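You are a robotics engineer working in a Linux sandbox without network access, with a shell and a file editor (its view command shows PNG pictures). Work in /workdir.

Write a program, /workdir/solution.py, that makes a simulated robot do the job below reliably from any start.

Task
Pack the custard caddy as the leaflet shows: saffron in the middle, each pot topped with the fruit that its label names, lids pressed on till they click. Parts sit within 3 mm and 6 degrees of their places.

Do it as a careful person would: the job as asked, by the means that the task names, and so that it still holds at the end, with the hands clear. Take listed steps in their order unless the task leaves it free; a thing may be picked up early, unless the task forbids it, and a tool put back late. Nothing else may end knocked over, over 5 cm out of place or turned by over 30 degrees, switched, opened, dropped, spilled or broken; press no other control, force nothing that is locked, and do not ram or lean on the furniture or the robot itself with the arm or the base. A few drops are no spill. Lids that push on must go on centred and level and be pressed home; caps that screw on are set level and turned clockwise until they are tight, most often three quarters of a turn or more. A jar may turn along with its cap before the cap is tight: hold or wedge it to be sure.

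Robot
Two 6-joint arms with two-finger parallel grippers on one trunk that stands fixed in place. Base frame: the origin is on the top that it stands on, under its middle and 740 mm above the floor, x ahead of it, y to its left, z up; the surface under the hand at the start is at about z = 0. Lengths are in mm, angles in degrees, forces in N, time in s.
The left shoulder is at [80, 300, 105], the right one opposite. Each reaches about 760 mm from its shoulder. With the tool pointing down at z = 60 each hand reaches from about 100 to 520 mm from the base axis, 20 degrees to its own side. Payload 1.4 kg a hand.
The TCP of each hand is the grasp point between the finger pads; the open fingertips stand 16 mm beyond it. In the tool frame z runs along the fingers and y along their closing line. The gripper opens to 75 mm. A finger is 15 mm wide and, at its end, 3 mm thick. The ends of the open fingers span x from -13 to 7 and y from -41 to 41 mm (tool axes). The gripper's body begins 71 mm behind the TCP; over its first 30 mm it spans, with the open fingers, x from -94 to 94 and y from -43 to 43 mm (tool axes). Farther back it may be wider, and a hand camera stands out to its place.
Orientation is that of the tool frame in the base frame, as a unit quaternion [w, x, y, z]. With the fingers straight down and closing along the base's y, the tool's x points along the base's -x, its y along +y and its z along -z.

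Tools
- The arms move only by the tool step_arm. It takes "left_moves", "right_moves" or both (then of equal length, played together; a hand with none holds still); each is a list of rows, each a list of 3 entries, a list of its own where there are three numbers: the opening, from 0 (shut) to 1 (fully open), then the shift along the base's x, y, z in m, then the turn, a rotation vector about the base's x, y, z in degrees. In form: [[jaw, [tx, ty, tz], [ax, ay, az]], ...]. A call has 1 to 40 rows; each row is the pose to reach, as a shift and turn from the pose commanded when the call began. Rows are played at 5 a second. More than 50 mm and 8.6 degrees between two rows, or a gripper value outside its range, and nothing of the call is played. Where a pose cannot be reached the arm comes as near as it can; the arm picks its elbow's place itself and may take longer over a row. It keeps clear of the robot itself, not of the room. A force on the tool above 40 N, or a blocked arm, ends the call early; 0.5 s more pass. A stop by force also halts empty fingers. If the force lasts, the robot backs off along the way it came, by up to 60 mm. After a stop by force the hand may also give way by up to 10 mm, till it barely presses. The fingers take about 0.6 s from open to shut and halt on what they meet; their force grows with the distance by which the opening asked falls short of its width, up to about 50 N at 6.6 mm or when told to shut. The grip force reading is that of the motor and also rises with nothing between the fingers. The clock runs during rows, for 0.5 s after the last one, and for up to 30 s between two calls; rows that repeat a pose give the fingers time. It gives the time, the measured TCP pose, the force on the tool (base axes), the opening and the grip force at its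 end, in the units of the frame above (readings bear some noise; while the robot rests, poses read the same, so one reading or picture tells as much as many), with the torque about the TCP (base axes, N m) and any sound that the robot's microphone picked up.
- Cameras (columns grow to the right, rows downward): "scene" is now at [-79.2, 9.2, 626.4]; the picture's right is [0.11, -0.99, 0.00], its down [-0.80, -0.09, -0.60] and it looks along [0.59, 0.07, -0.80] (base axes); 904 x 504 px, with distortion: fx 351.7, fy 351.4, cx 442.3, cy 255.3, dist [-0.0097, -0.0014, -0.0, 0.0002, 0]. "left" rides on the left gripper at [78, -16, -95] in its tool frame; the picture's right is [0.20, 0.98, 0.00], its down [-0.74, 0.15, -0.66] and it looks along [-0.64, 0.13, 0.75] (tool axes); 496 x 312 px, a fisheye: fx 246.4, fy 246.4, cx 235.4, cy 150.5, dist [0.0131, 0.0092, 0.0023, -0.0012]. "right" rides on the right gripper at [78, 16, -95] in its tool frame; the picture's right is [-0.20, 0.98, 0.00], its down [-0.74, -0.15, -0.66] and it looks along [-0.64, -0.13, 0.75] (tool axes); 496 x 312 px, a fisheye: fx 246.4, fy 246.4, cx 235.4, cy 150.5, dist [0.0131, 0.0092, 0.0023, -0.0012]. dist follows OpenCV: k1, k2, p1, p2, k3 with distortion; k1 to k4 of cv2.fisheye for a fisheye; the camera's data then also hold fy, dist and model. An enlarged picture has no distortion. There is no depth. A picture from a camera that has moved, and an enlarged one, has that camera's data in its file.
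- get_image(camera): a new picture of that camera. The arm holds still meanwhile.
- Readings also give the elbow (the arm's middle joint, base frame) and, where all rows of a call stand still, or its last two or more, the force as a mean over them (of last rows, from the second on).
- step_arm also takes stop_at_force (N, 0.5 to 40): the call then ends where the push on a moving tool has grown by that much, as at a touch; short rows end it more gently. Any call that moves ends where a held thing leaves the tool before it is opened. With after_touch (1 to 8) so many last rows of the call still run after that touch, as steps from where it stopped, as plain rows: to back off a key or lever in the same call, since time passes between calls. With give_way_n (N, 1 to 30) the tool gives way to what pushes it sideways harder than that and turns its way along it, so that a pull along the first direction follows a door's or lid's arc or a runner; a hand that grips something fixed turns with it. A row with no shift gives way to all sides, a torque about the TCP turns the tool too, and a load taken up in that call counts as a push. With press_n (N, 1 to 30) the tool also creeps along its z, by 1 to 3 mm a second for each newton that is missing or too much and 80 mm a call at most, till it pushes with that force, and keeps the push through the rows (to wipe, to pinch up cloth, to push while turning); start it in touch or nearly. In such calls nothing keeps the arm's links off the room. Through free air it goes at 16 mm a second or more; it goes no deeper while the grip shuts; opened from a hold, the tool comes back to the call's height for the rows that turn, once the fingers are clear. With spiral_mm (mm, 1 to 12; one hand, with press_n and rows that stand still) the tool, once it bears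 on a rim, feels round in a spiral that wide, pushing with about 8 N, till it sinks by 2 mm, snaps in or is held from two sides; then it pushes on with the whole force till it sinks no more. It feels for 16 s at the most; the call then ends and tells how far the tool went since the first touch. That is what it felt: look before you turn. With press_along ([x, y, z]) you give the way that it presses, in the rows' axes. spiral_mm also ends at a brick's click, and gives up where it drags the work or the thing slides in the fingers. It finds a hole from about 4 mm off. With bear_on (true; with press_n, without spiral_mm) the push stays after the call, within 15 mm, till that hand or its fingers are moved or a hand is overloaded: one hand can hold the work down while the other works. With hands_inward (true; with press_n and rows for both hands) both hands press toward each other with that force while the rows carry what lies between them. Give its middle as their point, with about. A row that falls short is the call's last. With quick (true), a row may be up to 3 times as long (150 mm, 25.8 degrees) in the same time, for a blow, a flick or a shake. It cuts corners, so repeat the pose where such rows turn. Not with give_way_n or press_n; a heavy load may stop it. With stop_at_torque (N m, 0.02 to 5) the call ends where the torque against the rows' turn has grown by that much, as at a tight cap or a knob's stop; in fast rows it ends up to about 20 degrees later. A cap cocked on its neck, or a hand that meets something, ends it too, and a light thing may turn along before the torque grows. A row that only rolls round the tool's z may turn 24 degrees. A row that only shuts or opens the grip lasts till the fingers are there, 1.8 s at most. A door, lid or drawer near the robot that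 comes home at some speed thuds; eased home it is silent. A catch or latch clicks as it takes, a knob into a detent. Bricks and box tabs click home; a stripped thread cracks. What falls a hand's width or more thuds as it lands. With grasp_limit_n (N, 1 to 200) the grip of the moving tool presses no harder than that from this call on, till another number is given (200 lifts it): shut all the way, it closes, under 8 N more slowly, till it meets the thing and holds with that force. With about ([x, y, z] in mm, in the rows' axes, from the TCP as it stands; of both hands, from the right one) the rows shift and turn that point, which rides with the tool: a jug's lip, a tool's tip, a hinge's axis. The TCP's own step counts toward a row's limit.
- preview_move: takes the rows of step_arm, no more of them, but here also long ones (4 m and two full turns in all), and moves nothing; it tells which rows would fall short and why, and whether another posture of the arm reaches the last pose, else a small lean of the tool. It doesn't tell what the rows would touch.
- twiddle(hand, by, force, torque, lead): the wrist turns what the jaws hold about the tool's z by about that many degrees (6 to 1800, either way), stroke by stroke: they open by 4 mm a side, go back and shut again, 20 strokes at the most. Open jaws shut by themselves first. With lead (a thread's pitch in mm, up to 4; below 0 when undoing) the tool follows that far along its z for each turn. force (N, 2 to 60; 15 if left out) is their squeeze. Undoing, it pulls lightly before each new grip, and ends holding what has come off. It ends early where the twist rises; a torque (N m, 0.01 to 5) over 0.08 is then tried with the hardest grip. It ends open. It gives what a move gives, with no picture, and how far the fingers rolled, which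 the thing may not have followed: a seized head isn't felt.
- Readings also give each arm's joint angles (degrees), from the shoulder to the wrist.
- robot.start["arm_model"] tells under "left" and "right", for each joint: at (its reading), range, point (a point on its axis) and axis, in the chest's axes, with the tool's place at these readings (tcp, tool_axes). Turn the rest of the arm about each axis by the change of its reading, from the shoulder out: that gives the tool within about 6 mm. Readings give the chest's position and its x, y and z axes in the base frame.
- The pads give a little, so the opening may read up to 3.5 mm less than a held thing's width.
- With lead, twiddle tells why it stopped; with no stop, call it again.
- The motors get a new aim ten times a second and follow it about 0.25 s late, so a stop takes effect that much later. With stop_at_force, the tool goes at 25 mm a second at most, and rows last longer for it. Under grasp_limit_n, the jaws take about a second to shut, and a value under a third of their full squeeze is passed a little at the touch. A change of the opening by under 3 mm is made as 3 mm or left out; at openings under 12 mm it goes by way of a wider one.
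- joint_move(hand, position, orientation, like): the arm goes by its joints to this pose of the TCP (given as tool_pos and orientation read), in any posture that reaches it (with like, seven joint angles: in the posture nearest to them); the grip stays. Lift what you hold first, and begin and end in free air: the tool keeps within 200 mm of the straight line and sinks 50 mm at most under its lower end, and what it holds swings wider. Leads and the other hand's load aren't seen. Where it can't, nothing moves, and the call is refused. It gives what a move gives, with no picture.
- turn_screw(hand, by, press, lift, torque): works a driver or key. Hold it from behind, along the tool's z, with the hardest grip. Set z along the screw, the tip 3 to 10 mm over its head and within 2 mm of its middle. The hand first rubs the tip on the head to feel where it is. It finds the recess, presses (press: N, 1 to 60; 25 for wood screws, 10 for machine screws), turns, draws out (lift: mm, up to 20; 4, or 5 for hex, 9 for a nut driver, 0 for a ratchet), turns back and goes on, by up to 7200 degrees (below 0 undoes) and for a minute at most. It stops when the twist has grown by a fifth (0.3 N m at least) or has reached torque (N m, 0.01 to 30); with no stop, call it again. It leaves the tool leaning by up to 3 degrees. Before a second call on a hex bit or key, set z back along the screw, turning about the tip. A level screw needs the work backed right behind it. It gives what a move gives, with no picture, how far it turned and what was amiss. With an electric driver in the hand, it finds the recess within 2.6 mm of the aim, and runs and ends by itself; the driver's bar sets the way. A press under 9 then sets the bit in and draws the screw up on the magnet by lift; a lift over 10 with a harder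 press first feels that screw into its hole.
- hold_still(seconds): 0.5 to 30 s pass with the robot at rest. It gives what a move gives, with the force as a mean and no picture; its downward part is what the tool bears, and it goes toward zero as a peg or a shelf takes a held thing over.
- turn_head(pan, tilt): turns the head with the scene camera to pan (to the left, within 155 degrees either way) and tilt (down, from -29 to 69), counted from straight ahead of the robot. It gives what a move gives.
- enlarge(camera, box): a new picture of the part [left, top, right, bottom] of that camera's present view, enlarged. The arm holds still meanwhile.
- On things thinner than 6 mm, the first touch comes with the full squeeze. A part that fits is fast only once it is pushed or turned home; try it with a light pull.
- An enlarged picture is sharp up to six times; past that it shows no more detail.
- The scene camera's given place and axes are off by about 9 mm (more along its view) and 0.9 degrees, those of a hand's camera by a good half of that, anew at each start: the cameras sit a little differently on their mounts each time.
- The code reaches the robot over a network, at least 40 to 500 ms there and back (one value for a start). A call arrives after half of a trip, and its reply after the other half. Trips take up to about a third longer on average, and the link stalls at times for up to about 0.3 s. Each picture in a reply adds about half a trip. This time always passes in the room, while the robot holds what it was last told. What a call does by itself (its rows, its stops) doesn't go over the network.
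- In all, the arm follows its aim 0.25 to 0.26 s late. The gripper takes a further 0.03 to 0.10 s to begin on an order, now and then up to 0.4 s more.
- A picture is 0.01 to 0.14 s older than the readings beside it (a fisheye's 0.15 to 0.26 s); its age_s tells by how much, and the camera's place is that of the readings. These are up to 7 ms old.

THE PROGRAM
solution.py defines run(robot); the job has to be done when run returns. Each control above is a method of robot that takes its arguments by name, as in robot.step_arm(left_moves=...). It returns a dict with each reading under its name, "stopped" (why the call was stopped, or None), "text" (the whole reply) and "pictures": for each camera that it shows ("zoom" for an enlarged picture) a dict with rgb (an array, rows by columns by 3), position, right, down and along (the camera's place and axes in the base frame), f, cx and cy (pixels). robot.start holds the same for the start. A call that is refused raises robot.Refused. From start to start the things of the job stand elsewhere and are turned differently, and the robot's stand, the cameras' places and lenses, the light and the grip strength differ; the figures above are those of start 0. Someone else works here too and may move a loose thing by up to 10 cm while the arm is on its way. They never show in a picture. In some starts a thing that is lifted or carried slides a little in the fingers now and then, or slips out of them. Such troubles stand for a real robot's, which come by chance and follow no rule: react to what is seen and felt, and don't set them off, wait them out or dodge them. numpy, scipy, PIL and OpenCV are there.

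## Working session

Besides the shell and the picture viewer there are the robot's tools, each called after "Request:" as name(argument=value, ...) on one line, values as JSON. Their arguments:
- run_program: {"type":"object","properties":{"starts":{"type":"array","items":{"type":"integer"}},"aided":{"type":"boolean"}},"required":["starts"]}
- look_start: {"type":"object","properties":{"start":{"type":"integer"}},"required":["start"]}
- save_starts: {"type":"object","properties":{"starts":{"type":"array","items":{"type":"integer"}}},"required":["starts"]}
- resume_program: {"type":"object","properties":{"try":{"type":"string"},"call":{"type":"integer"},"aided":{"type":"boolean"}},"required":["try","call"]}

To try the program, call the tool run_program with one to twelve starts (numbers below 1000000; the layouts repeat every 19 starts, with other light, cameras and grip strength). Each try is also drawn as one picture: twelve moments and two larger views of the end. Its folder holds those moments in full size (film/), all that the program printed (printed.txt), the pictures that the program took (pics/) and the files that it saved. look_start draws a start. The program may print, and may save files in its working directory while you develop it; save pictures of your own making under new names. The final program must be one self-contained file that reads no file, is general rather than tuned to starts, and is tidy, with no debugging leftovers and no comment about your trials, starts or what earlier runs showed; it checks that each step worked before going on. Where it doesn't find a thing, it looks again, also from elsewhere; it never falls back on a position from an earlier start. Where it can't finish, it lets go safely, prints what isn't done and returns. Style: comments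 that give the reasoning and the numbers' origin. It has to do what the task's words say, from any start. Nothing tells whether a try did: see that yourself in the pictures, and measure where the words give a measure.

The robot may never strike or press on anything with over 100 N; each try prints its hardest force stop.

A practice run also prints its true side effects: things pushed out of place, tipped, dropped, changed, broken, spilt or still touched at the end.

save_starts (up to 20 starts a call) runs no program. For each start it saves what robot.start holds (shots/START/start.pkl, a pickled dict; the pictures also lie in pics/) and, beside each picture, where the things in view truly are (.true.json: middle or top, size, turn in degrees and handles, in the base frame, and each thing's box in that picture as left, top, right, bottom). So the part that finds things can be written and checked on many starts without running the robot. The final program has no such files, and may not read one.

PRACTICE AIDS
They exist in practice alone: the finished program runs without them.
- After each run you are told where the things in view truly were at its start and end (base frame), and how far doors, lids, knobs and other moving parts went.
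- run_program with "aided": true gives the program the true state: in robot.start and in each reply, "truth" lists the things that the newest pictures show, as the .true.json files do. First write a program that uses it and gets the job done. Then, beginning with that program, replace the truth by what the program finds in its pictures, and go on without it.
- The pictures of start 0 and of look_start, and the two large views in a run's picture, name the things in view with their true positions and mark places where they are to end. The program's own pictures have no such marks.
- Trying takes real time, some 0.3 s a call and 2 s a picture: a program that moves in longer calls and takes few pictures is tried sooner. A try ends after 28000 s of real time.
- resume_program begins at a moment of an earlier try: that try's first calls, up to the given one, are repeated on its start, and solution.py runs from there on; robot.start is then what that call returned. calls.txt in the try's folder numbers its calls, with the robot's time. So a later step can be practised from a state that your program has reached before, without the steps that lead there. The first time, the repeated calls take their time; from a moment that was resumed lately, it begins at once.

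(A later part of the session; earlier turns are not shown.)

```bash
cd /workdir && cat src/10_geometry.py src/20_kinematics.py src/35_solids.py src/60_room.py
```

```text
# ---------------------------------------------------------------------------
# Geometry. Lengths are in mm and angles in radians; a pose is a 4 x 4 matrix.
# Most helpers also take stacks of poses.
# ---------------------------------------------------------------------------

DEG = np.pi / 180
X, Y, UP = np.eye(3)


class Trouble(Exception):
    """A step didn't work; the message says which."""


def norm(v):
    return np.linalg.norm(v, axis=-1)


def unit(v):
    return v / (norm(v)[..., None] + 1e-12)


def rot(turn):
    turn = np.asarray(turn, float)
    return Rotation.from_rotvec(turn.reshape(-1, 3)).as_matrix().reshape(turn.shape + (3,))


def rot_about(axis, angle):
    return rot(np.asarray(angle, float)[..., None] * axis)


def turn_of(R):
    return Rotation.from_matrix(R.reshape(-1, 3, 3)).as_rotvec().reshape(R.shape[:-1])


def pose(R=np.eye(3), p=(0, 0, 0)):
    R, p = np.asarray(R, float), np.asarray(p, float)
    T = np.zeros(np.broadcast_shapes(R.shape[:-2], p.shape[:-1]) + (4, 4))
    T[..., :3, :3], T[..., :3, 3], T[..., 3, 3] = R, p, 1
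    return T


def inv(T):
    R = np.swapaxes(T[..., :3, :3], -1, -2)
    return pose(R, -(R @ T[..., :3, 3:])[..., 0])


def place_of(T, points):
    """Points (n x 3, or one) of frame T in the frame that T is given in."""
    points = np.asarray(points, float)
    if points.ndim == 1:
        return T[..., :3, :3] @ points + T[..., :3, 3]
    return points @ np.swapaxes(T[..., :3, :3], -1, -2) + T[..., None, :3, 3]


def shifted(T, shift):
    return pose(T[..., :3, :3], T[..., :3, 3] + shift)


def moved(T, step):
    """T shifted by step[:3] and turned about its own origin by step[3:], in outer axes."""
    return pose(rot(step[..., 3:]) @ T[..., :3, :3], T[..., :3, 3] + step[..., :3])


def step_between(A, B):
    """The step that moves A onto B."""
    turn = turn_of(B[..., :3, :3] @ np.swapaxes(A[..., :3, :3], -1, -2))
    return np.concatenate([B[..., :3, 3] - A[..., :3, 3], turn], -1)


def standing(x, y, z, yaw=0.0):
    return pose(rot_about(UP, yaw), np.stack(np.broadcast_arrays(x, y, z), -1))


def tilt_of(T):
    return np.arccos(np.clip(T[..., 2, 2], -1, 1))


def yaw_of(T):
    return np.arctan2(T[..., 1, 0], T[..., 0, 0])


def least_turn(a, b):
    """The smallest rotation that takes direction a to direction b."""
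    axis = np.cross(a, b)
    if norm(axis) < 1e-9 and a @ b < 0:
        return rot(np.pi * unit(np.cross(a, X if abs(a[0]) < 0.9 else Y)))
    return rot(unit(axis) * np.arctan2(norm(axis), a @ b))


def tool_axes(heading, lean):
    """Fingers down and closing level, their tips swung by `lean` toward `heading`."""
    return rot_about(UP, heading) @ rot_about(Y, -np.asarray(lean)) @ np.diag([-1.0, 1.0, -1.0])


def grid(*axes):
    """All combinations of the given values, one flat array for each axis."""
    return [a.ravel() for a in np.meshgrid(*axes, indexing="ij")]


# ---------------------------------------------------------------------------
# Kinematics. The numbers are robot.start["arm_model"] turned to the posture
# with the upper arm upright and the forearm and tool level, counted from the
# foot of the first axis. The dummy third joint is left out.
# ---------------------------------------------------------------------------

FOOT = {"left": np.array([60.0, 300, 0]), "right": np.array([60.0, -300, 0])}
JOINT_AT = np.array([[0, 0, 64], [20, 0, 105], [20, 0, 369], [265, 0, 429],
                     [339.1, 0, 429], [339.1, 0, 429]])
JOINT_AXIS = np.array([UP, Y, Y, Y, UP, X])
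TOOL_AT_ZERO = pose([[0, 0, 1], [0, 1, 0], [-1, 0, 0]], [505.4, 0, 385])
WRIST_IN_TOOL = place_of(inv(TOOL_AT_ZERO), JOINT_AT[5])
UPPER_ARM, FOREARM, WRIST_LINK = 264.0, np.hypot(245, 60), 74.1
ELBOW_STRAIGHT = -np.arctan2(245, 60)
# The joints' ranges, less a few degrees for corrections; the elbow stays 14 degrees from straight.
JOINT_LOW = np.array([-140, -80, -62, -84, -80, -112]) * DEG
JOINT_HIGH = np.array([140, 110, 78, 84, 80, 112]) * DEG
# Rough link weights (N) and centres; they only shape the sag, whose size is calibrated.
LINK_WEIGHT = [0, 14.4, 9.6, 4.6, 3.9, 5.9]
LINK_CENTRE = np.array([[0, 0, 80], [20, 0, 237], [142, 0, 399], [302, 0, 429],
                        [339, 0, 429], [405, 0, 429]])


def link_poses(q):
    """How each of the six links has moved from the zero posture."""
    T, links = np.eye(4), []
    for k in range(6):
        R = rot_about(JOINT_AXIS[k], q[..., k])
        T = T @ pose(R, JOINT_AT[k] - R @ JOINT_AT[k])
        links.append(T)
    return links


def forward(q):
    return link_poses(q)[5] @ TOOL_AT_ZERO


def inverse(T):
    """Joint angles (elbow up) for tool poses. Too far away gives a straight elbow."""
    wrist = place_of(T, WRIST_IN_TOOL)
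    yaw = np.arctan2(wrist[..., 1], wrist[..., 0])
    R = rot_about(UP, -yaw) @ T[..., :3, :3] @ TOOL_AT_ZERO[:3, :3].T
    pitch = np.arctan2(-R[..., 2, 0], R[..., 0, 0])
    pitch = np.where(pitch < -np.pi / 2, pitch + 2 * np.pi, pitch)
    out = norm(wrist[..., :2]) - WRIST_LINK * np.cos(pitch) - JOINT_AT[1, 0]
    up = wrist[..., 2] + WRIST_LINK * np.sin(pitch) - JOINT_AT[1, 2]
    bend = np.arccos(np.clip((out ** 2 + up ** 2 - UPPER_ARM ** 2 - FOREARM ** 2)
                             / (2 * UPPER_ARM * FOREARM), -1, 1))
    shoulder = np.arctan2(out, up) - np.arctan2(FOREARM * np.sin(bend),
                                                UPPER_ARM + FOREARM * np.cos(bend))
    elbow = bend + ELBOW_STRAIGHT
    return np.stack([yaw, shoulder, elbow, pitch - shoulder - elbow,
                     np.arcsin(np.clip(R[..., 1, 0], -1, 1)),
                     np.arctan2(-R[..., 1, 2], R[..., 1, 1])], -1)


def gravity_torques(q):
    """The torque (N m) of the arm's own weight about each joint."""
    links = link_poses(q)
    moment, weight, torques = 0.0, 0.0, []
    for k in range(5, -1, -1):
        moment = moment + LINK_WEIGHT[k] * place_of(links[k], LINK_CENTRE[k])
        weight += LINK_WEIGHT[k]
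        lever = moment - weight * place_of(links[k], JOINT_AT[k])
        torques.append(np.sum(np.cross(lever, -UP) * (links[k][..., :3, :3] @ JOINT_AXIS[k]), -1))
    return np.stack(torques[::-1], -1) / 1000


class ArmModel:
    """Turns the motors' readings into the true tool pose, and back.

    The errors are a misplaced camera (6 numbers), the joints' zeros (6), their sag under
    load (6) and a misplaced foot (6). Before any picture each is taken to lie within SPREAD
    of USUAL: the sizes that the robot's description gives, and a sag of some tenths of a
    degree per N m in the small wrist motors.
    """

    USUAL = np.r_[np.zeros(12), np.array([0, 0.03, 0.05, 0.3, 0.3, 0]) * DEG, np.zeros(6)]
    SPREAD = np.r_[[6.0] * 3, [0.5 * DEG] * 3, np.array([1.5, 0.7, 0.8, 2.5, 1.5, 1.8]) * DEG,
                   np.array([0.01, 0.03, 0.06, 0.15, 0.15, 0.01]) * DEG,
                   [12.0, 12.0, 4.0], np.array([0.6, 0.8, 1.2]) * DEG]

    def __init__(self, side, given_mount, errors=USUAL):
        self.side, self.given_mount, self.errors = side, given_mount, errors
        self.mount = moved(given_mount, errors[:6])
        self.given_foot = pose(p=FOOT[side])
        self.foot = moved(self.given_foot, errors[18:])

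    def bend(self, q):
        return self.errors[6:12] + self.errors[12:18] * gravity_torques(q)

    def joints_read(self, reading):
        return inverse(inv(self.given_foot) @ reading)

    def reading_at(self, q):
        return self.given_foot @ forward(q)

    def tool_at(self, q):
        return self.foot @ forward(q + self.bend(q))

    def joints_for(self, tool):
        """The readings of the joints that put the tool truly at this pose."""
        q = inverse(inv(self.foot) @ tool)
        return q - self.bend(q - self.errors[6:12])

    def slack(self, tool):
        """How far the joints stay from their limits there; negative if out of reach."""
        q = self.joints_for(tool)
        room = np.minimum(q - JOINT_LOW, JOINT_HIGH - q).min(-1)
        bent = inverse(inv(self.foot) @ tool)[..., 2] > ELBOW_STRAIGHT + 10 * DEG
        return np.where(bent, room, -1.0)

    def calibrated(self, sightings, fingers):
        """The model that best explains (joint readings, true camera pose) pairs.

        `fingers` is the Fit of the tool in the camera's picture, if there is one. A pose is
        trusted to 0.5 mm and 0.15 degrees: the rounding of the readings and the joints' play.
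        """
        q = np.array([s[0] for s in sightings])
        seen = np.array([s[1] for s in sightings])
        noise = np.r_[[0.5] * 3, [0.15 * DEG] * 3]

        def trial(z):
            return ArmModel(self.side, self.given_mount, self.USUAL + z * self.SPREAD)

        def misfit(z):
            model = trial(z)
            parts = [z, (step_between(seen, model.tool_at(q) @ model.mount) / noise).ravel()]
            if fingers is not None:
                parts.append(fingers.weight @ step_between(fingers.pose, inv(model.mount)))
            return np.concatenate(parts)

        start = (self.errors - self.USUAL) / self.SPREAD
        return trial(least_squares(misfit, start, loss="soft_l1", f_scale=2.0).x)



# ---------------------------------------------------------------------------
# Solids, for keeping clear of things and for knowing what hides what.
# ---------------------------------------------------------------------------

def ring(radius, z, count=24):
    angle = np.arange(count) * 2 * np.pi / count
    return np.stack([radius * np.cos(angle), radius * np.sin(angle), z + 0 * angle], 1)


def turned(*profile, count=48):
    """Points on a body of revolution, from (radius, z) pairs."""
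    return np.vstack([ring(radius, z, count) for radius, z in profile])


def block(low, high, spacing):
    """Points all over the surface of a box."""
    axes = [np.linspace(a, b, 1 + int(np.ceil((b - a) / spacing))) for a, b in zip(low, high)]
    points = np.stack(grid(*axes), 1)
    return points[np.any((points == low) | (points == high), 1)]


class Prism:
    """An upright box, or with `rounded` a cylinder, between two corners, less its `hollows`."""

    def __init__(self, low, high, rounded=False, hollows=()):
        low, high = np.array(low, float), np.array(high, float)
        self.middle, self.half, self.hollows = (low + high) / 2, (high - low) / 2, hollows
        self.radius = self.half[:2].min() if rounded else 0.0
        self.core = self.half[:2] - self.radius
        corners = np.stack(grid([-1, 1], [-1, 1], [-1, 1]), 1) * np.r_[self.core, self.half[2]]
        self.cloud = np.unique((self.middle + corners[:, None] + ring(self.radius, 0, 16)).reshape(-1, 3), axis=0)

    def beside(self, points):
        """Signed distance from its outline as seen from above."""
        flat = abs(points[..., :2] - self.middle[:2]) - self.core
        return norm(np.maximum(flat, 0)) + np.minimum(flat.max(-1), 0) - self.radius

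    def distance(self, points):
        """Signed distance from the surface, negative inside."""
        side, end = self.beside(points), abs(points[..., 2] - self.middle[2]) - self.half[2]
        distance = np.hypot(np.maximum(side, 0), np.maximum(end, 0)) + np.minimum(np.maximum(side, end), 0)
        for hollow in self.hollows:
            distance = np.maximum(distance, -hollow.distance(points))
        return distance

    def top(self, points):
        """The height at which it bears things at these places; within 2 mm of an edge they slip off."""
        height = np.where(self.beside(points) < -2, self.middle[2] + self.half[2], -np.inf)
        for hollow in self.hollows:
            height = np.where(hollow.beside(points) < 2, hollow.middle[2] - hollow.half[2], height)
        return height


def bore(radius, floor, x=0, y=0):
    return Prism((x - radius, y - radius, floor), (x + radius, y + radius, 500), rounded=True)


# A finger's sections: z, back x, front x, thickness. They were measured in the hand's pictures, and
# the block at its root by touching down on a board with the hand leaning.
FINGER = np.array([[16.5, -7, 6, 3], [3, -18, 6.5, 5], [-12, -31, 7, 7.5], [-35, -52, 8, 17], [-50, -64, 10, 22],
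                   [-51, -96, 11, 23], [-68, -96, 11, 28]])
# The gripper's body lies behind the fingers; the wrist's motors follow it up to 270 mm from the TCP.
BODY = np.vstack([block((-94, -45, -180), (12, 45, -71), 28), block((-84, -40, -270), (-4, 40, -215), 45)])
CAMERA_CASE = block((-15, -15, -28), (15, 15, 4), 16)


def finger_points(opening):
    points = []
    for z in (16.5, 13, 9.5, 6, 1, -5, -12, -23, -35, -44, -51, -68):
        back, front, thickness = (np.interp(-z, -FINGER[:, 0], column) for column in FINGER[:, 1:].T)
        x, y, side = grid(np.linspace(back, front, 2 + int((front - back) / 12)), [0, thickness], [-1, 1])
        points.append(np.stack([x, side * (opening / 2 + y), z + 0 * x], 1))
    return np.vstack(points)


def hand_points(opening, mount):
    return np.vstack([finger_points(opening), BODY, place_of(mount, CAMERA_CASE)])


# ---------------------------------------------------------------------------
# What is known to stand on the table, and ways through it.
# ---------------------------------------------------------------------------

TRAVEL_MARGIN = 16.0


class Thing:
    def __init__(self, shape, T):
        self.shape, self.pose = shape, T

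    @property
    def middle(self):
        return place_of(self.pose, self.shape.solid.middle)

    @property
    def cloud(self):
        return place_of(self.pose, self.shape.solid.cloud)

    @property
    def outline(self):
        """Points whose hull is its shape, closer than the solid's where that is known."""
        return place_of(self.pose, getattr(self.shape, "hull", self.shape.solid).cloud)

    def own(self, points):
        return (points - self.pose[:3, 3]) @ self.pose[:3, :3]

    def distance(self, points):
        return self.shape.solid.distance(self.own(points))


ROBOT_PARTS = [Thing(Post, pose())] + [Thing(Plate, pose(p=foot)) for foot in FOOT.values()]


def clearances(tools, points, things):
    """For each tool pose, the least distance of its points from the table and from each thing in turn."""
    world = place_of(tools, points)
    least = [world[..., 2].min(-1)]
    for thing in things:
        # Only points within 40 mm of a thing's bounds are worth measuring; more is ample anyway.
        cloud = thing.cloud
        near = np.all((world > cloud.min(0) - 40) & (world < cloud.max(0) + 40), -1)
        distance = np.full(near.shape, 40.0)
        distance[near] = thing.distance(world[near])
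        least.append(distance.min(-1))
    return np.array(least)


def clearance(tools, points, things):
    return clearances(tools, points, things).min(0)


def own_room(model, tools, points):
    """How far the hand's points stay from its upper arm, whose axis the robot keeps 50 mm from."""
    link = model.foot @ link_poses(model.joints_for(tools))[1]
    local = place_of(inv(link) @ tools, points) - JOINT_AT[1]
    local[..., 2] -= np.clip(local[..., 2], 0, UPPER_ARM)
    return norm(local).min(-1) - 50


def way_between(model, start, goal, points, things):
    """The most direct path of joint readings that keeps a margin; None if all would hit something.

    Each obstacle counts by itself, so that a tight place at one end excuses no other on the way.
    Detours rise at both ends. They may also swing outward, for the hand to turn near its own
    shoulder, or inward, to pass the leaflet.
    """
    def margins_of(tools):
        return np.vstack([clearances(tools, points, things), own_room(model, tools, points) + 12]).min(1)

    ends = model.tool_at(np.array([start, goal]))
    at_ends, heights = margins_of(ends), ends[:, 2, 3]
    outward = unit((ends[:, :3, 3] - model.foot[:3, 3]) * [1, 1, 0])
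    detours = sorted(zip(*grid([0, 40, -40, 80, -80, -130], [0, 15, 30, 50, 75, 110, 150])),
                     key=lambda detour: 1.5 * abs(detour[0]) + detour[1])
    best, least_risk = None, np.inf
    for detour in [None] + detours:
        stations = [start, goal]
        if detour:
            raised = shifted(ends, UP * (heights.max() + detour[1] - heights)[:, None])
            between = np.array([raised[0], *shifted(raised, detour[0] * outward), raised[1]]) if detour[0] else raised
            stations[1:1] = np.clip(model.joints_for(between), JOINT_LOW, JOINT_HIGH)
        path = np.vstack([np.linspace(a, b, 2 + int(abs(b - a).max() / (2 * DEG)))[1:]
                          for a, b in zip(stations, stations[1:])])
        margins = margins_of(model.tool_at(path))
        if np.all(margins >= np.minimum(TRAVEL_MARGIN, at_ends - 1)):
            return path
        # The chance of a touch falls off with the margin about as the arm's errors do.
        risk = np.sum(np.exp(-margins / 5))
        if risk < 0.95 * least_risk and np.all(margins > np.minimum(at_ends, 0) - 8):
            best, least_risk = path, risk
    return best


def outlooks(model, point, distances, things, room, upward=0.0):
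    """Tool poses with `room` around the hand, from which its camera sees a point.

    The point lies straight ahead, or `upward` by that angle in the picture, away from the fingers.
    """
    azimuth = np.arctan2(*(point - model.foot[:3, 3])[1::-1])
    heading, lean, roll, distance = grid(np.arange(-90, 91, 22.5) * DEG + azimuth, np.arange(-30, 41, 14) * DEG,
                                         np.array([-24, 0, 24]) * DEG, distances)
    tools = pose(tool_axes(heading, lean) @ rot_about(X, roll))
    sights = tools @ model.mount @ pose(rot_about(X, upward))
    tools[:, :3, 3] = point - distance[:, None] * sights[:, :3, 2] - sights[:, :3, 3]
    tools, points = tools[model.slack(tools) > 2 * DEG], hand_points(FULL_OPENING, model.mount)
    return tools[(own_room(model, tools, points) > 10) & (clearance(tools, points, things) > room)]
```

```bash
cd /workdir && cat src/80_plan.py
```

```text
# ---------------------------------------------------------------------------
# Choosing a hand, a grip and where to set a part down. Costs have no unit; an
# easy carry costs about 4.
# ---------------------------------------------------------------------------

FINGERTIP = 16.5
# How far back from a grip the hand looks at a part, and how far it rises afterwards.
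LOOK_FAR, LOOK_NEAR, LIFT = 95.0, 48.0, 40.0
RELAY_COST = 9.0
# How far a thing is pushed when it lies too close to others for a grip.
NUDGE = 15.0
HEADINGS, LEANS = np.arange(0, 360, 15), np.arange(-180, 180, 7.5)
# On the table a part may be let go this far from level (degrees): all of them then rock back.
TILTS = np.arange(-4, 5) * 7.5


def backed(tool, distance):
    return tool @ pose(p=-distance * UP)


def tilt_cost(degrees):
    return (degrees / 7.5) ** 2


def effort(model, tools, opening, things, taking=False, strict=True, least_room=1.2):
    """A cost for each tool pose, infinite where the hand can't work.

    It grows with the lean of the hand, with the slope of the closing line, near the joints'
    limits and near other things. The hand leaves straight up; when `taking` it comes in along
    its fingers. Plans are `strict`, which leaves a reserve for how the grip turns out.
    """
    shape, tools = tools.shape[:-2], tools.reshape(-1, 4, 4)
    cost = np.full(len(tools), np.inf)
    lean, slope = np.pi - tilt_of(tools), abs(np.arcsin(tools[:, 2, 1]))
    k = np.flatnonzero((lean < (53 if strict else 65) * DEG) & (slope < 37 * DEG))
    if len(k):
        way = [tools[k], shifted(tools[k], 20 * UP), shifted(tools[k], LIFT * UP)]
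        way = np.array(way + [backed(tools[k], d) for d in (20, LOOK_NEAR) if taking])
        slack = model.slack(way).min(0) + (0 if strict else 3 * DEG)
        k, way, slack = k[slack > 0], way[:, slack > 0], slack[slack > 0]
    if len(k):
        points = hand_points(opening, model.mount)
        room = np.minimum(clearance(way, points, things), own_room(model, way, points)).min(0)
        cost[k] = np.where(room > least_room, (lean[k] / (24 * DEG)) ** 2 + (slope[k] / (12 * DEG)) ** 2
                           + 3 * np.exp(-slack / (7 * DEG)) + 8 * np.exp(-room / 3.5), np.inf)
    return cost.reshape(shape)


class Hold:
    """A way to hold a part, with its grips (tool poses in the part's frame) by heading and lean.

    The fingers close on `width` with `force`, around the point `height` up the part's axis,
    and their tips reach `reach` past it. They come in `spare` wider than the part, and open by
    `play` to let it go, `drop` above its seat.
    """

    def __init__(self, part, spare, raised, least_room, width, force, height, reach, play, drop, headings=HEADINGS):
        self.width, self.force, self.play, self.drop, self.least_room = width, force, play, drop, least_room
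        self.height, self.opening = height, min(width + spare, FULL_OPENING)
        if part is BANANA:
            # Under a limit the fingers shut in steps of 3 mm. A step that only grazes the soft slice is
            # followed by a double one, which dents it; from these openings they go from clear to firm.
            self.opening = 3 * round(self.opening / 3) + 0.2
        self.allowed = np.isin(HEADINGS, headings)
        axes = tool_axes(HEADINGS[:, None] * DEG, LEANS * DEG)
        # From the side the part is gripped about its middle, from below as far past that.
        middle = part.solid.middle[2]
        point = (middle + (height + raised - middle) * np.cos(LEANS * DEG))[:, None] * UP
        self.grips = pose(axes, point - (FINGERTIP - reach) * axes[..., 2])

    def taking(self, model, T, things):
        cost = np.full(self.grips.shape[:2], np.inf)
        cost[self.allowed] = effort(model, T @ self.grips[self.allowed], self.opening, things,
                                    taking=True, least_room=self.least_room)
        return cost

    def leaving(self, model, goal, things):
        tools = shifted(goal.pose, self.drop * UP * goal.final) @ self.grips
        cost = effort(model, tools, self.width + self.play, things)
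        if goal.any_spin:
            cost = np.broadcast_to(cost.min(0), cost.shape)
        if not goal.final:
            cost = np.min([np.roll(cost, round(tilt / 7.5), 1) + tilt_cost(tilt) for tilt in TILTS], 0)
        return cost


def holds(part, *sizes):
    """The usual hold first; for tight places, fingers nearly shut, higher up, and at last brushing."""
    return [Hold(part, *fit_in, *sizes)
            for fit_in in ((20, 0, 1.2), (8, 0, 1.2), (8, 3, 1.2), (8, 6, 1.2), (6, 3, -1.5))]


# Soft fruit dents from 7 N on, and the fingers pass a low limit by up to 4.5 N as they touch, so it
# gets the lowest. At 15 N a lid goes 3 mm out of round. The apple is best taken by its flat ends; across, only
# friction holds it. Pots and tin are pushed a little past their seats, which the soft arm takes up.
#                     width, force, height, reach, play, drop
HOLDS = {TIN: holds(TIN, 36, 20, 33, 7, 12, -1.5),
         POT: holds(POT, 56, 20, 37, 12, 12, -1.5),
         LID: holds(LID, 59, 4, 16, 10, 10, 2.5),
         BANANA: holds(BANANA, 29, 1, 10, 4.5, 4.2, 1.5),
         GRAPE: holds(GRAPE, 23, 1, 11, 5.5, 7, 1),
         STRAWBERRY: holds(STRAWBERRY, 30, 1, 14.5, 5.5, 5, 1),
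         APPLE: sorted(holds(APPLE, 36, 3, 11.5, 3, 6, 5, (90, 270)) + holds(APPLE, 22, 3, 7, 3, 7, 1.5, (0, 180)),
                       key=lambda hold: hold.least_room < 0)}


class Goal:
    """Where a part is to be left: its seat if `final`, else a stop on the way."""

    def __init__(self, T, any_spin, final=False):
        self.pose, self.any_spin, self.final = T, any_spin, final


class Move:
    """One carry; its cost includes that of the carries that have to follow."""

    def __init__(self, cost=np.inf, arm=None, hold=None, grip=None, goal=None):
        self.cost, self.arm, self.hold, self.grip, self.goal = cost, arm, hold, grip, goal

    def __lt__(self, other):
        return self.cost < other.cost


def free_spots(things, near):
    """A few flat places with room for a part and a hand, the nearest first."""
    x, y = grid(np.arange(180.0, 481, 15), np.arange(-480.0, 481, 15))
    spots, room = np.stack([x, y, 0 * x], 1), np.full(len(x), np.inf)
    for thing in things:
        if thing.shape is Board:
            beyond = Board.solid.beside(thing.own(spots))
            spots[beyond < 0, 2] = 2 * Board.solid.half[2]
            room = np.minimum(room, abs(beyond) + 20)
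        else:
            room = np.minimum(room, thing.distance(spots + 5 * UP))
    chosen = []
    for k in np.argsort(norm(spots - near) + 3 * np.maximum(75 - room, 0)):
        if room[k] > 52 and len(chosen) < 6 and all(norm(spots[k] - s) > 90 for s in chosen):
            chosen.append(spots[k])
    return chosen


def plan(arms, thing, hold, seat, things):
    """The best next Move that brings a thing to its seat, or nearer to that.

    Set down on the way, a part can be stood up, turned, gripped anew or handed to the other
    arm. Where it can't be stood up at once, it is first laid on its side in a better direction.
    """
    part, options = thing.shape, []

    def offer(goal, further):
        options.append((goal, [further + hold.leaving(arm.model, goal, things) for arm in arms]))

    def taking(T):
        return [hold.taking(arm.model, T, things) for arm in arms]

    def best(costs):
        totals = [(a + b, arm, goal) for goal, leaving in options for a, b, arm in zip(costs, leaving, arms)]
        total, arm, goal = min(totals, key=lambda t: t[0].min())
        return Move(total.min(), arm, hold, hold.grips.reshape(-1, 4, 4)[np.argmin(total)], goal)

    # Of grips that are about as good, the one nearest to how the hand stands is taken.
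    first = [cost + 0.5 * norm(step_between(arm.tool, thing.pose @ hold.grips)[..., 3:])
             for cost, arm in zip(taking(thing.pose), arms)]
    if np.min(first) == np.inf:
        return Move()
    offer(seat, 0.0)
    spots = free_spots(things, (thing.middle + 2 * seat.pose[:3, 3]) / 3)
    stages = [(UPRIGHT[None] if seat.any_spin else yaws(8), RELAY_COST + 3)]
    if tilt_of(thing.pose) > 45 * DEG:
        stages.append((yaws(8, ON_SIDE), np.inf))
    for attitudes, good_enough in stages:
        if best(first).cost < good_enough:
            break
        for stop in [T for spot in spots for T in resting(part, attitudes, spot)]:
            further = RELAY_COST + best(taking(stop)).cost
            if further + 1 < best(first).cost:
                offer(Goal(stop, seat.any_spin), further)
    return best(first)


def way_to_leave(model, load, goal, things):
    """The pose in which to leave a held part at a goal, given how it sits in the fingers."""
    part, hold = load.thing.shape, load.hold
    spins = np.arange(0, 360, 5) if goal.any_spin else np.array([0] if goal.final else [-10, 0, 10])
    poses, more = goal.pose @ pose(rot_about(UP, spins * DEG)), 0.0
    if not goal.final:
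        lowest = place_of(goal.pose, part.hull.cloud)[:, 2].min()
        spot = np.r_[place_of(goal.pose, part.solid.middle)[:2], lowest]
        closing = (poses @ inv(load.grasp))[:, :3, 1]
        poses = resting(part, rot(TILTS[:, None, None] * DEG * closing) @ poses[:, :3, :3], spot)
        more = tilt_cost(TILTS)[:, None]
    # If the fingers come down on the caddy a little early, the part slides in the rest of the way.
    tools = shifted(poses, max(hold.drop, 3) * UP * goal.final) @ inv(load.grasp)
    cost = more + effort(model, tools, hold.width + hold.play, things, strict=False, least_room=-1.5)
    return poses.reshape(-1, 4, 4)[np.argmin(cost)] if cost.min() < np.inf else None


def way_to_nudge(arms, thing, things):
    """An arm, a pose for its shut fingers behind a thing, and a level push that gives the thing more room."""
    cloud, best, least = thing.outline, None, np.inf
    pushes = ring(NUDGE, 0)
    rooms = clearances(pose(p=np.linspace(0, 1, 4)[:, None, None] * pushes), cloud, things)
    free = np.all(rooms > np.minimum(rooms[:, :1], 0) - 1.5, (0, 1))
    gains = np.sum(np.exp(-rooms[:, 0] / 10) - np.exp(-rooms[:, -1] / 10), 0)
    for push, gain in zip(pushes[free], gains[free]):
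        turn, lean = grid(np.arange(0, 360, 90) * DEG, np.arange(-30, 31, 15) * DEG)
        axes = tool_axes(np.arctan2(push[1], push[0]) + turn, lean)
        # Pushed low down a thing slides; higher up it may tip, but the fingers find room more easily.
        for share in (0.35, 0.6, 0.8):
            height = cloud[:, 2].min() + share * np.ptp(cloud[:, 2])
            behind = np.max((thing.middle - cloud[cloud[:, 2] > height - 4]) @ unit(push))
            tip = np.r_[thing.middle[:2], height] - (behind + 7) * unit(push)
            tools = pose(axes, tip - FINGERTIP * axes[..., 2])
            for arm in arms:
                cost = effort(arm.model, tools, 0, things + [thing], strict=False, least_room=0.5)
                cost += effort(arm.model, shifted(tools, 1.3 * push), 0, things, strict=False) + 8 * share - 15 * gain
                if cost.min() < least:
                    best, least = (arm, tools[np.argmin(cost)], 1.3 * push), cost.min()
    return best
```

```bash
cd /workdir && awk 'length > 120 {print FILENAME": "FNR": "length": "$0}' src/*.py; cat src/70_survey.py
```

```text
src/30_edges.py: 115: 121:             self._colours[blur] = np.dstack([np.log(cv2.cvtColor(rgb, cv2.COLOR_RGB2GRAY)), log[..., :2] - log[..., 1:]])
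src/90_job.py: 135: 125:                 pairs.append((np.sqrt(merit(view, part, first) * merit(other, part, second)) / (1 + sunk / 10), second.pose))
src/90_job.py: 268: 121:         found = max(fits, key=lambda f: f.score * f.shown + (part is STRAWBERRY and tip_merit(view, f.pose, thing.pose)))
src/90_job.py: 379: 124:             self.bumps += [Thing(Bump, arm.tool @ pose(p=(0, side * (arm.opening / 2 + 2), FINGERTIP))) for side in (-1, 1)]


# ---------------------------------------------------------------------------
# Finding everything with the scene camera. Its enlarged pictures are redrawn as
# one view straight down from the same eye, in which the table has one scale.
# ---------------------------------------------------------------------------

# The stretch of table that the arms can reach, and a little more (far left and near right).
TABLE = np.array([[640.0, 700, 0], [90, -700, 0]])
MAP_SCALE = 1.5
LOOKING_DOWN = np.stack([-Y, -X, -UP], 1)


def top_view(views):
    eye = views[0].eye
    cx, cy = MAP_SCALE * (TABLE[0] - eye)[1::-1]
    size = tuple(int(v) for v in MAP_SCALE * (TABLE[0] - TABLE[1])[1::-1])
    top = View({"rgb": np.zeros((size[1], size[0], 3), np.uint8), "f": MAP_SCALE * eye[2], "cx": cx, "cy": cy},
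               pose(LOOKING_DOWN, eye))
    top.hidden[:] = 1
    for view in views:
        warp = top.projection @ np.linalg.inv(view.projection)
        cv2.warpPerspective(view.rgb, warp, size, top.rgb, borderMode=cv2.BORDER_TRANSPARENT)
        cv2.warpPerspective(view.hidden, warp, size, top.hidden, borderMode=cv2.BORDER_TRANSPARENT)
    return top


def disc(radius):
    return cv2.getStructuringElement(cv2.MORPH_ELLIPSE, (2 * int(radius) + 1,) * 2)


def coloured(view):
    """Deep shadows can be as yellow as 0.2; the apple's flesh in full light has only 0.17."""
    light, red, yellow = cv2.split(view.against_table)
    mask = (red > 0.17) | (yellow > np.clip(0.15 - 0.25 * light, 0.11, 0.25))
    return (mask & (view.hidden == 0)).astype(np.uint8)


def custard_map(view):
    light, red, yellow = cv2.split(view.against_table)
    return 0.6 * ((yellow > 0.35) & (red < 0.5)).astype(np.float32)


def lid_map(view):
    """The lids are bluer than what lies around them, by about 0.1."""
    blue = -view.against_table[..., 1:].sum(2)
    around = np.clip(128 + 400 * blue, 0, 255).astype(np.uint8)
    around[cv2.dilate(coloured(view) | view.hidden, disc(4)) > 0] = 128
    return np.clip((blue - (cv2.medianBlur(around, 181) - np.float32(128)) / 400) / 0.06, -0.3, 1)


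def caddy_guesses(view, gaps):
    """The four ways in which the caddy could fill the largest patch of colour with its gaps closed."""
    mask = cv2.medianBlur(cv2.morphologyEx(coloured(view), cv2.MORPH_CLOSE, disc(gaps * MAP_SCALE / 2)), 41)
    depth = cv2.distanceTransform(np.pad(mask, 1), cv2.DIST_L2, 5)[1:-1, 1:-1]
    # The patch's core is free of the smaller things that touch it in the picture.
    count, labels = cv2.connectedComponents((depth >= 0.55 * depth.max()).astype(np.uint8))
    pixels = np.argwhere(labels == labels.flat[np.argmax(depth)])[:, ::-1]
    centre, _, angle = cv2.minAreaRect(view.point_at_height(pixels, 0.7 * CADDY_TOP)[:, :2].astype(np.float32))
    return standing(*centre, 0, (angle + np.arange(4) * 90) * DEG)


def straight_edges(view, z, yaw_range):
    """For each yaw: a frame, and maps of the edges along its y and along its x at height z.

    A map's cell [i, j] lies at (2 i, 2 j) mm in the frame.
    """
    grey = view.colours(1.5)[..., 0].copy()
    plain = 1 - cv2.dilate(coloured(view) | view.hidden, disc(5)).astype(np.float32)
    cells = np.stack(np.meshgrid(np.arange(0.0, 700, 2), np.arange(0.0, 1400, 2), 0.0, indexing="ij"), -1)[:, :, 0]
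    for yaw in yaw_range:
        frame = standing(*TABLE.mean(0)[:2], z, yaw) @ pose(p=(-350, -700, 0))
        at = view.project(place_of(frame, cells)).astype(np.float32)
        level = cv2.remap(grey, at, None, cv2.INTER_LINEAR, borderMode=cv2.BORDER_REPLICATE)
        free = cv2.remap(plain, at, None, cv2.INTER_LINEAR)
        # Sharp lines count, soft shadows and grain don't: bends of the brightness, averaged along them.
        yield frame, *(free * np.tanh(abs(cv2.blur(cv2.Sobel(level, -1, *order, ksize=1), run)) / 0.04)
                       for order, run in (((0, 2), (7, 1)), ((2, 0), (1, 7))))


def find_leaflet(view, caddy):
    """The card's foot is the longest straight line behind the caddy."""
    best = (0.0, None)
    for frame, lines, _ in straight_edges(view, 0, np.arange(-14, 14.1, 0.7) * DEG):
        lines = cv2.blur(lines, (int(Leaflet.solid.half[1]), 1), borderType=cv2.BORDER_CONSTANT)
        lines[:int(place_of(inv(frame), caddy[:3, 3])[0] + 110) // 2] = 0
        i, j = np.unravel_index(np.argmax(lines), lines.shape)
        if lines[i, j] > best[0]:
            best = lines[i, j], frame @ pose(rot_about(Y, Leaflet.lean), (2 * i, 2 * j, 0))
    return [Thing(Leaflet, best[1])] if best[0] > 0.4 else []


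def find_boards(view):
    """The boards are as white as the table; their four sides are sought together."""
    long, short = (int(h) for h in Board.solid.half[:2])
    found = []
    for frame, along_y, along_x in straight_edges(view, 7, np.arange(-16, 16.1, 1) * DEG):
        along_y, along_x = cv2.dilate(along_y, np.ones((3, 1))), cv2.dilate(along_x, np.ones((1, 3)))
        along_y, along_x = cv2.blur(along_y, (long, 1)), cv2.blur(along_x, (1, short))
        total = sum(np.roll(along_y, k * short // 2, 0) + np.roll(along_x, k * long // 2, 1) for k in (-1, 1)) / 4
        for _ in range(2):
            i, j = np.unravel_index(np.argmax(total), total.shape)
            found.append((total[i, j], frame @ standing(2 * i, 2 * j, -7, 90 * DEG)))
            total[:, max(j - long, 0):j + long] = 0
    boards = []
    for score, T in sorted(found, key=lambda f: -f[0]):
        if score > 0.3 and len(boards) < 2 and all(norm(b.middle - T[:3, 3]) > 240 for b in boards):
            boards.append(Thing(Board, T))
    return boards


def resting(part, R, spot):
    """Poses with these attitudes that have the part's middle over a spot and its lowest point on it."""
    lowest = (R[..., 2, :] @ part.hull.cloud.T).min(-1)
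    return pose(R, spot - R @ part.solid.middle * [1, 1, 0] - lowest[..., None] * UP)


def lift_needed(part, T, supports):
    """How far a part must rise to lie on the table and the given upright things, not in or over them."""
    points = place_of(T, part.hull.cloud)
    floor = np.zeros(points.shape[:-1])
    for thing in supports:
        floor = np.maximum(floor, thing.pose[2, 3] + thing.shape.solid.top(thing.own(points)))
    return (floor - points[..., 2]).max(-1)


def laid_down(part, T, eye, supports):
    """The pose slid along the line of sight until the part rests on something."""
    sight = eye - place_of(T, part.solid.middle)
    for _ in range(3):
        T = shifted(T, sight / sight[2] * lift_needed(part, T, supports))
    return T


def resting_guesses(part, view, point, supports, rests):
    """Poses that put a part on the line of sight to a point; at a board's edge it may lean."""
    middle, leans = view.point_at_height(view.project(point), part.solid.middle[2] + 5), [np.eye(3)]
    for thing in [] if part.rolls else supports:
        local = thing.own(middle) - thing.shape.solid.middle
        beyond = abs(local[:2]) - thing.shape.solid.half[:2]
        # The edge bears the part somewhere between its middle and its rim.
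        slant = np.arcsin(min(2 * thing.shape.solid.half[2] / (1.6 * part.solid.half[0]), 0.6))
        for k in np.flatnonzero((beyond > -12) & (beyond.max() < 2 * part.solid.half[0])):
            leans.append(rot(slant * np.sign(local[k]) * np.cross(UP, thing.pose[:3, k])))
    return np.array([laid_down(part, pose(lean @ R, middle - lean @ R @ part.solid.middle), view.eye, supports)
                     for lean in leans for R in rests])


def overlap(view, part, T, patch):
    """Intersection over union of a part's silhouette and a patch (a convex polygon of pixels)."""
    outline = cv2.convexHull(view.project(place_of(T, part.hull.cloud)).astype(np.float32))
    common = cv2.intersectConvexConvex(outline, patch)[0]
    return common / (cv2.contourArea(outline) + cv2.contourArea(patch) - common)


def likeness(view, part, T):
    """How well the hues of the faces that show agree with the picture, from 0 to 1."""
    hull, faces = part.hull, part.hull.fair_sample
    sight = unit(place_of(inv(T), view.eye)[..., None, :] - hull.centres[faces])
    facing = np.maximum(np.sum(sight * hull.planes[faces, :3], -1), 0)
    points = place_of(T, 0.85 * hull.centres[faces] + 0.15 * part.solid.middle)
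    seen = view.sample(view.against_table, points)[..., 1:]
    if part is LID:
        # The clear dome makes the caddy pale and the table a little blue.
        agreement = np.where(view.sample(view.screened, points), np.exp(-0.5 * (norm(seen) / 0.2) ** 2),
                             np.clip(0.5 - seen.sum(-1) / 0.1, 0, 1))
    else:
        # The light makes a hue paler or deeper, that of the shiny tin most of all.
        hue, gloss = hull.colours[faces, 1:], 2.0 if part is TIN else 1.4
        depth = np.clip(np.sum(seen * unit(hue), -1), norm(hue) / gloss, norm(hue) * gloss)
        agreement = np.exp(-0.5 * (norm(seen - depth[..., None] * unit(hue)) / part.hue_spread) ** 2)
    weights = facing * view.shows(points)
    return np.sum(weights * agreement, -1) / np.maximum(weights.sum(-1), 0.5 * facing.sum(-1))


def find_large(part, count, view, evidence, supports):
    """Pots or lids: fitted at the peaks of a map, each hiding what it explains from the next.

    They are sought upright first, and only if some are missing in any attitude.
    """
    found, small = [], dict(dsize=None, fx=1 / 3, fy=1 / 3, interpolation=cv2.INTER_AREA)
    for rests, spots in ((part.rests[:1], 6), (part.rests[1:], 2)):
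        left = evidence.copy()
        for _ in range(count + 6):
            smooth = cv2.GaussianBlur(cv2.resize(left * (view.hidden == 0), **small), (0, 0), 5 * MAP_SCALE)
            if len(found) == count or smooth.max() < 0.4:
                break
            peak = 3 * np.array(np.unravel_index(np.argmax(smooth), smooth.shape)[::-1]) + 1
            cv2.circle(left, peak.tolist(), int(18 * MAP_SCALE), 0, -1)
            guesses = resting_guesses(part, view, view.point_at_height(peak, 0), supports, rests)
            best = fit(part, shifted(guesses[:, None], ring(7, 0, spots)), view,
                       lambda T: part.lying_leeway(T, 5, 7))
            if best.score > 0.47 and best.shown > 0.5:
                found.append(Thing(part, laid_down(part, best.pose, view.eye, supports)))
                view.hide(found[-1].outline, 1.5)
    return found


def find_small(parts, view, supports):
    """Each patch of colour is tried as each part; the best matches are handed out first."""
    mask = cv2.morphologyEx(coloured(view), cv2.MORPH_OPEN, disc(4 * MAP_SCALE))
    patches = [cv2.convexHull(c).astype(np.float32)
               for c in cv2.findContours(mask, cv2.RETR_EXTERNAL, cv2.CHAIN_APPROX_SIMPLE)[0]]
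    matches = []
    for k, patch in enumerate(patches):
        moments = cv2.moments(patch)
        point = view.point_at_height(np.array([moments["m10"], moments["m01"]]) / moments["m00"], 0)
        for part in parts:
            def worth(T):
                return overlap(view, part, T, patch) * likeness(view, part, T)
            guesses = sorted(resting_guesses(part, view, point, supports, part.rests), key=worth)[-5:]
            if worth(guesses[-1]) > 0.1:
                fits = [fit(part, T, view, part.lying_leeway(T, 3, 10)) for T in guesses]
                matches += [(f.score * worth(f.pose), k, part, f.pose) for f in fits]
    found, used = [], set()
    for value, k, part, T in sorted(matches, key=lambda m: -m[0]):
        if value > 0.1 and not {k, part} & used:
            used |= {k, part}
            found.append(Thing(part, laid_down(part, T, view.eye, supports)))
    return found


def merit(view, part, found):
    return found.score * np.sqrt(found.shown) * likeness(view, part, found.pose)


def hunt(part, view, place, radius, supports, count):
    """Fits of a part that may have fallen any way round near a place, the best first.

    The caddy is as colourful as the parts, so nothing there stands out. Instead random poses are
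    lowered onto the supports, and the tenth of them whose hues agree best is fitted.
    """
    rng = np.random.default_rng(0)
    spread, lean, share = rng.random((3, 10 * count))
    outward, leaning = rot_about(UP, 360 * DEG * rng.random((2, 10 * count))) @ X
    # Half of the poses lean, by up to 45 degrees, and about a quarter start from the first rest.
    rests = part.rests[np.maximum((share * 1.25 - 0.25) * len(part.rests), 0).astype(int)]
    attitudes = rot_about(leaning, np.maximum(90 * lean - 45, 0) * DEG * (not part.rolls)) @ rests
    guesses = resting(part, attitudes, place + radius * np.sqrt(spread)[:, None] * outward)
    guesses = shifted(guesses, lift_needed(part, guesses, supports)[:, None] * UP)
    guesses = guesses[np.argsort(-likeness(view, part, guesses))[:count]]
    fits = [fit(part, T, view, part.leeway(T, 5, 10)) for T in guesses]
    return sorted(fits, key=lambda found: -merit(view, part, found))


class Head:
    """The scene camera. The head is turned once and stays so, and so its calibration holds.

    The caddy stands flat on the table and shows its pose to a fraction of a millimetre. The
    frame used from then on is the one in which it first stood where this camera saw it.
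    """

    def __init__(self, robot):
        robot.turn_head(pan=0, tilt=56)
        self.lens = Lens(robot, "scene")
        self.camera = camera_pose(robot.get_image(camera="scene")["pictures"]["scene"])
        self.calibrated = False

    def tiles(self):
        """Eight enlargements that cover the table at about 2 pixels a millimetre."""
        pixels = self.lens.pixels(self.camera, block(TABLE[1] + 60 * Y, TABLE[0] - 60 * Y + 40 * UP, 2000))
        low, high = np.maximum(pixels.min(0), 0), np.minimum(pixels.max(0), self.lens.size)
        step = (high - low) / (4, 2)
        return [self.lens.enlarge(low + step * k - 2, low + step * k + step + 2)
                for k in np.stack(grid(range(4), range(2)), 1)]

    def overview(self, tiles):
        return top_view([View(tile, self.camera) for tile in tiles])

    def find_caddy(self, tiles, shape, earlier):
        """It is sought where it last stood, then by its colour, then so across the grey of lids."""
        view = self.overview(tiles)
        for guesses in earlier + [caddy_guesses(view, gaps) for gaps in (0, 60)]:
            found = fit(shape, guesses, view, freedom((6, 6, 4), (0.5, 0.5, 3)), tries=2)
            if found.score > 0.4:
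                break
        else:
            raise Trouble("the caddy isn't in view")
        close = View(self.lens.picture(self.camera, place_of(found.pose, 1.1 * shape.solid.cloud)), self.camera)
        seen = fit(shape, found.pose, close, freedom(3, 0.7)).pose
        x, y, _ = close.point_at_height(close.project(seen[:3, 3]), 0)
        T = standing(x, y, 0, yaw_of(seen))
        if not self.calibrated:
            self.camera, self.calibrated = T @ inv(seen) @ self.camera, True
        return T
```

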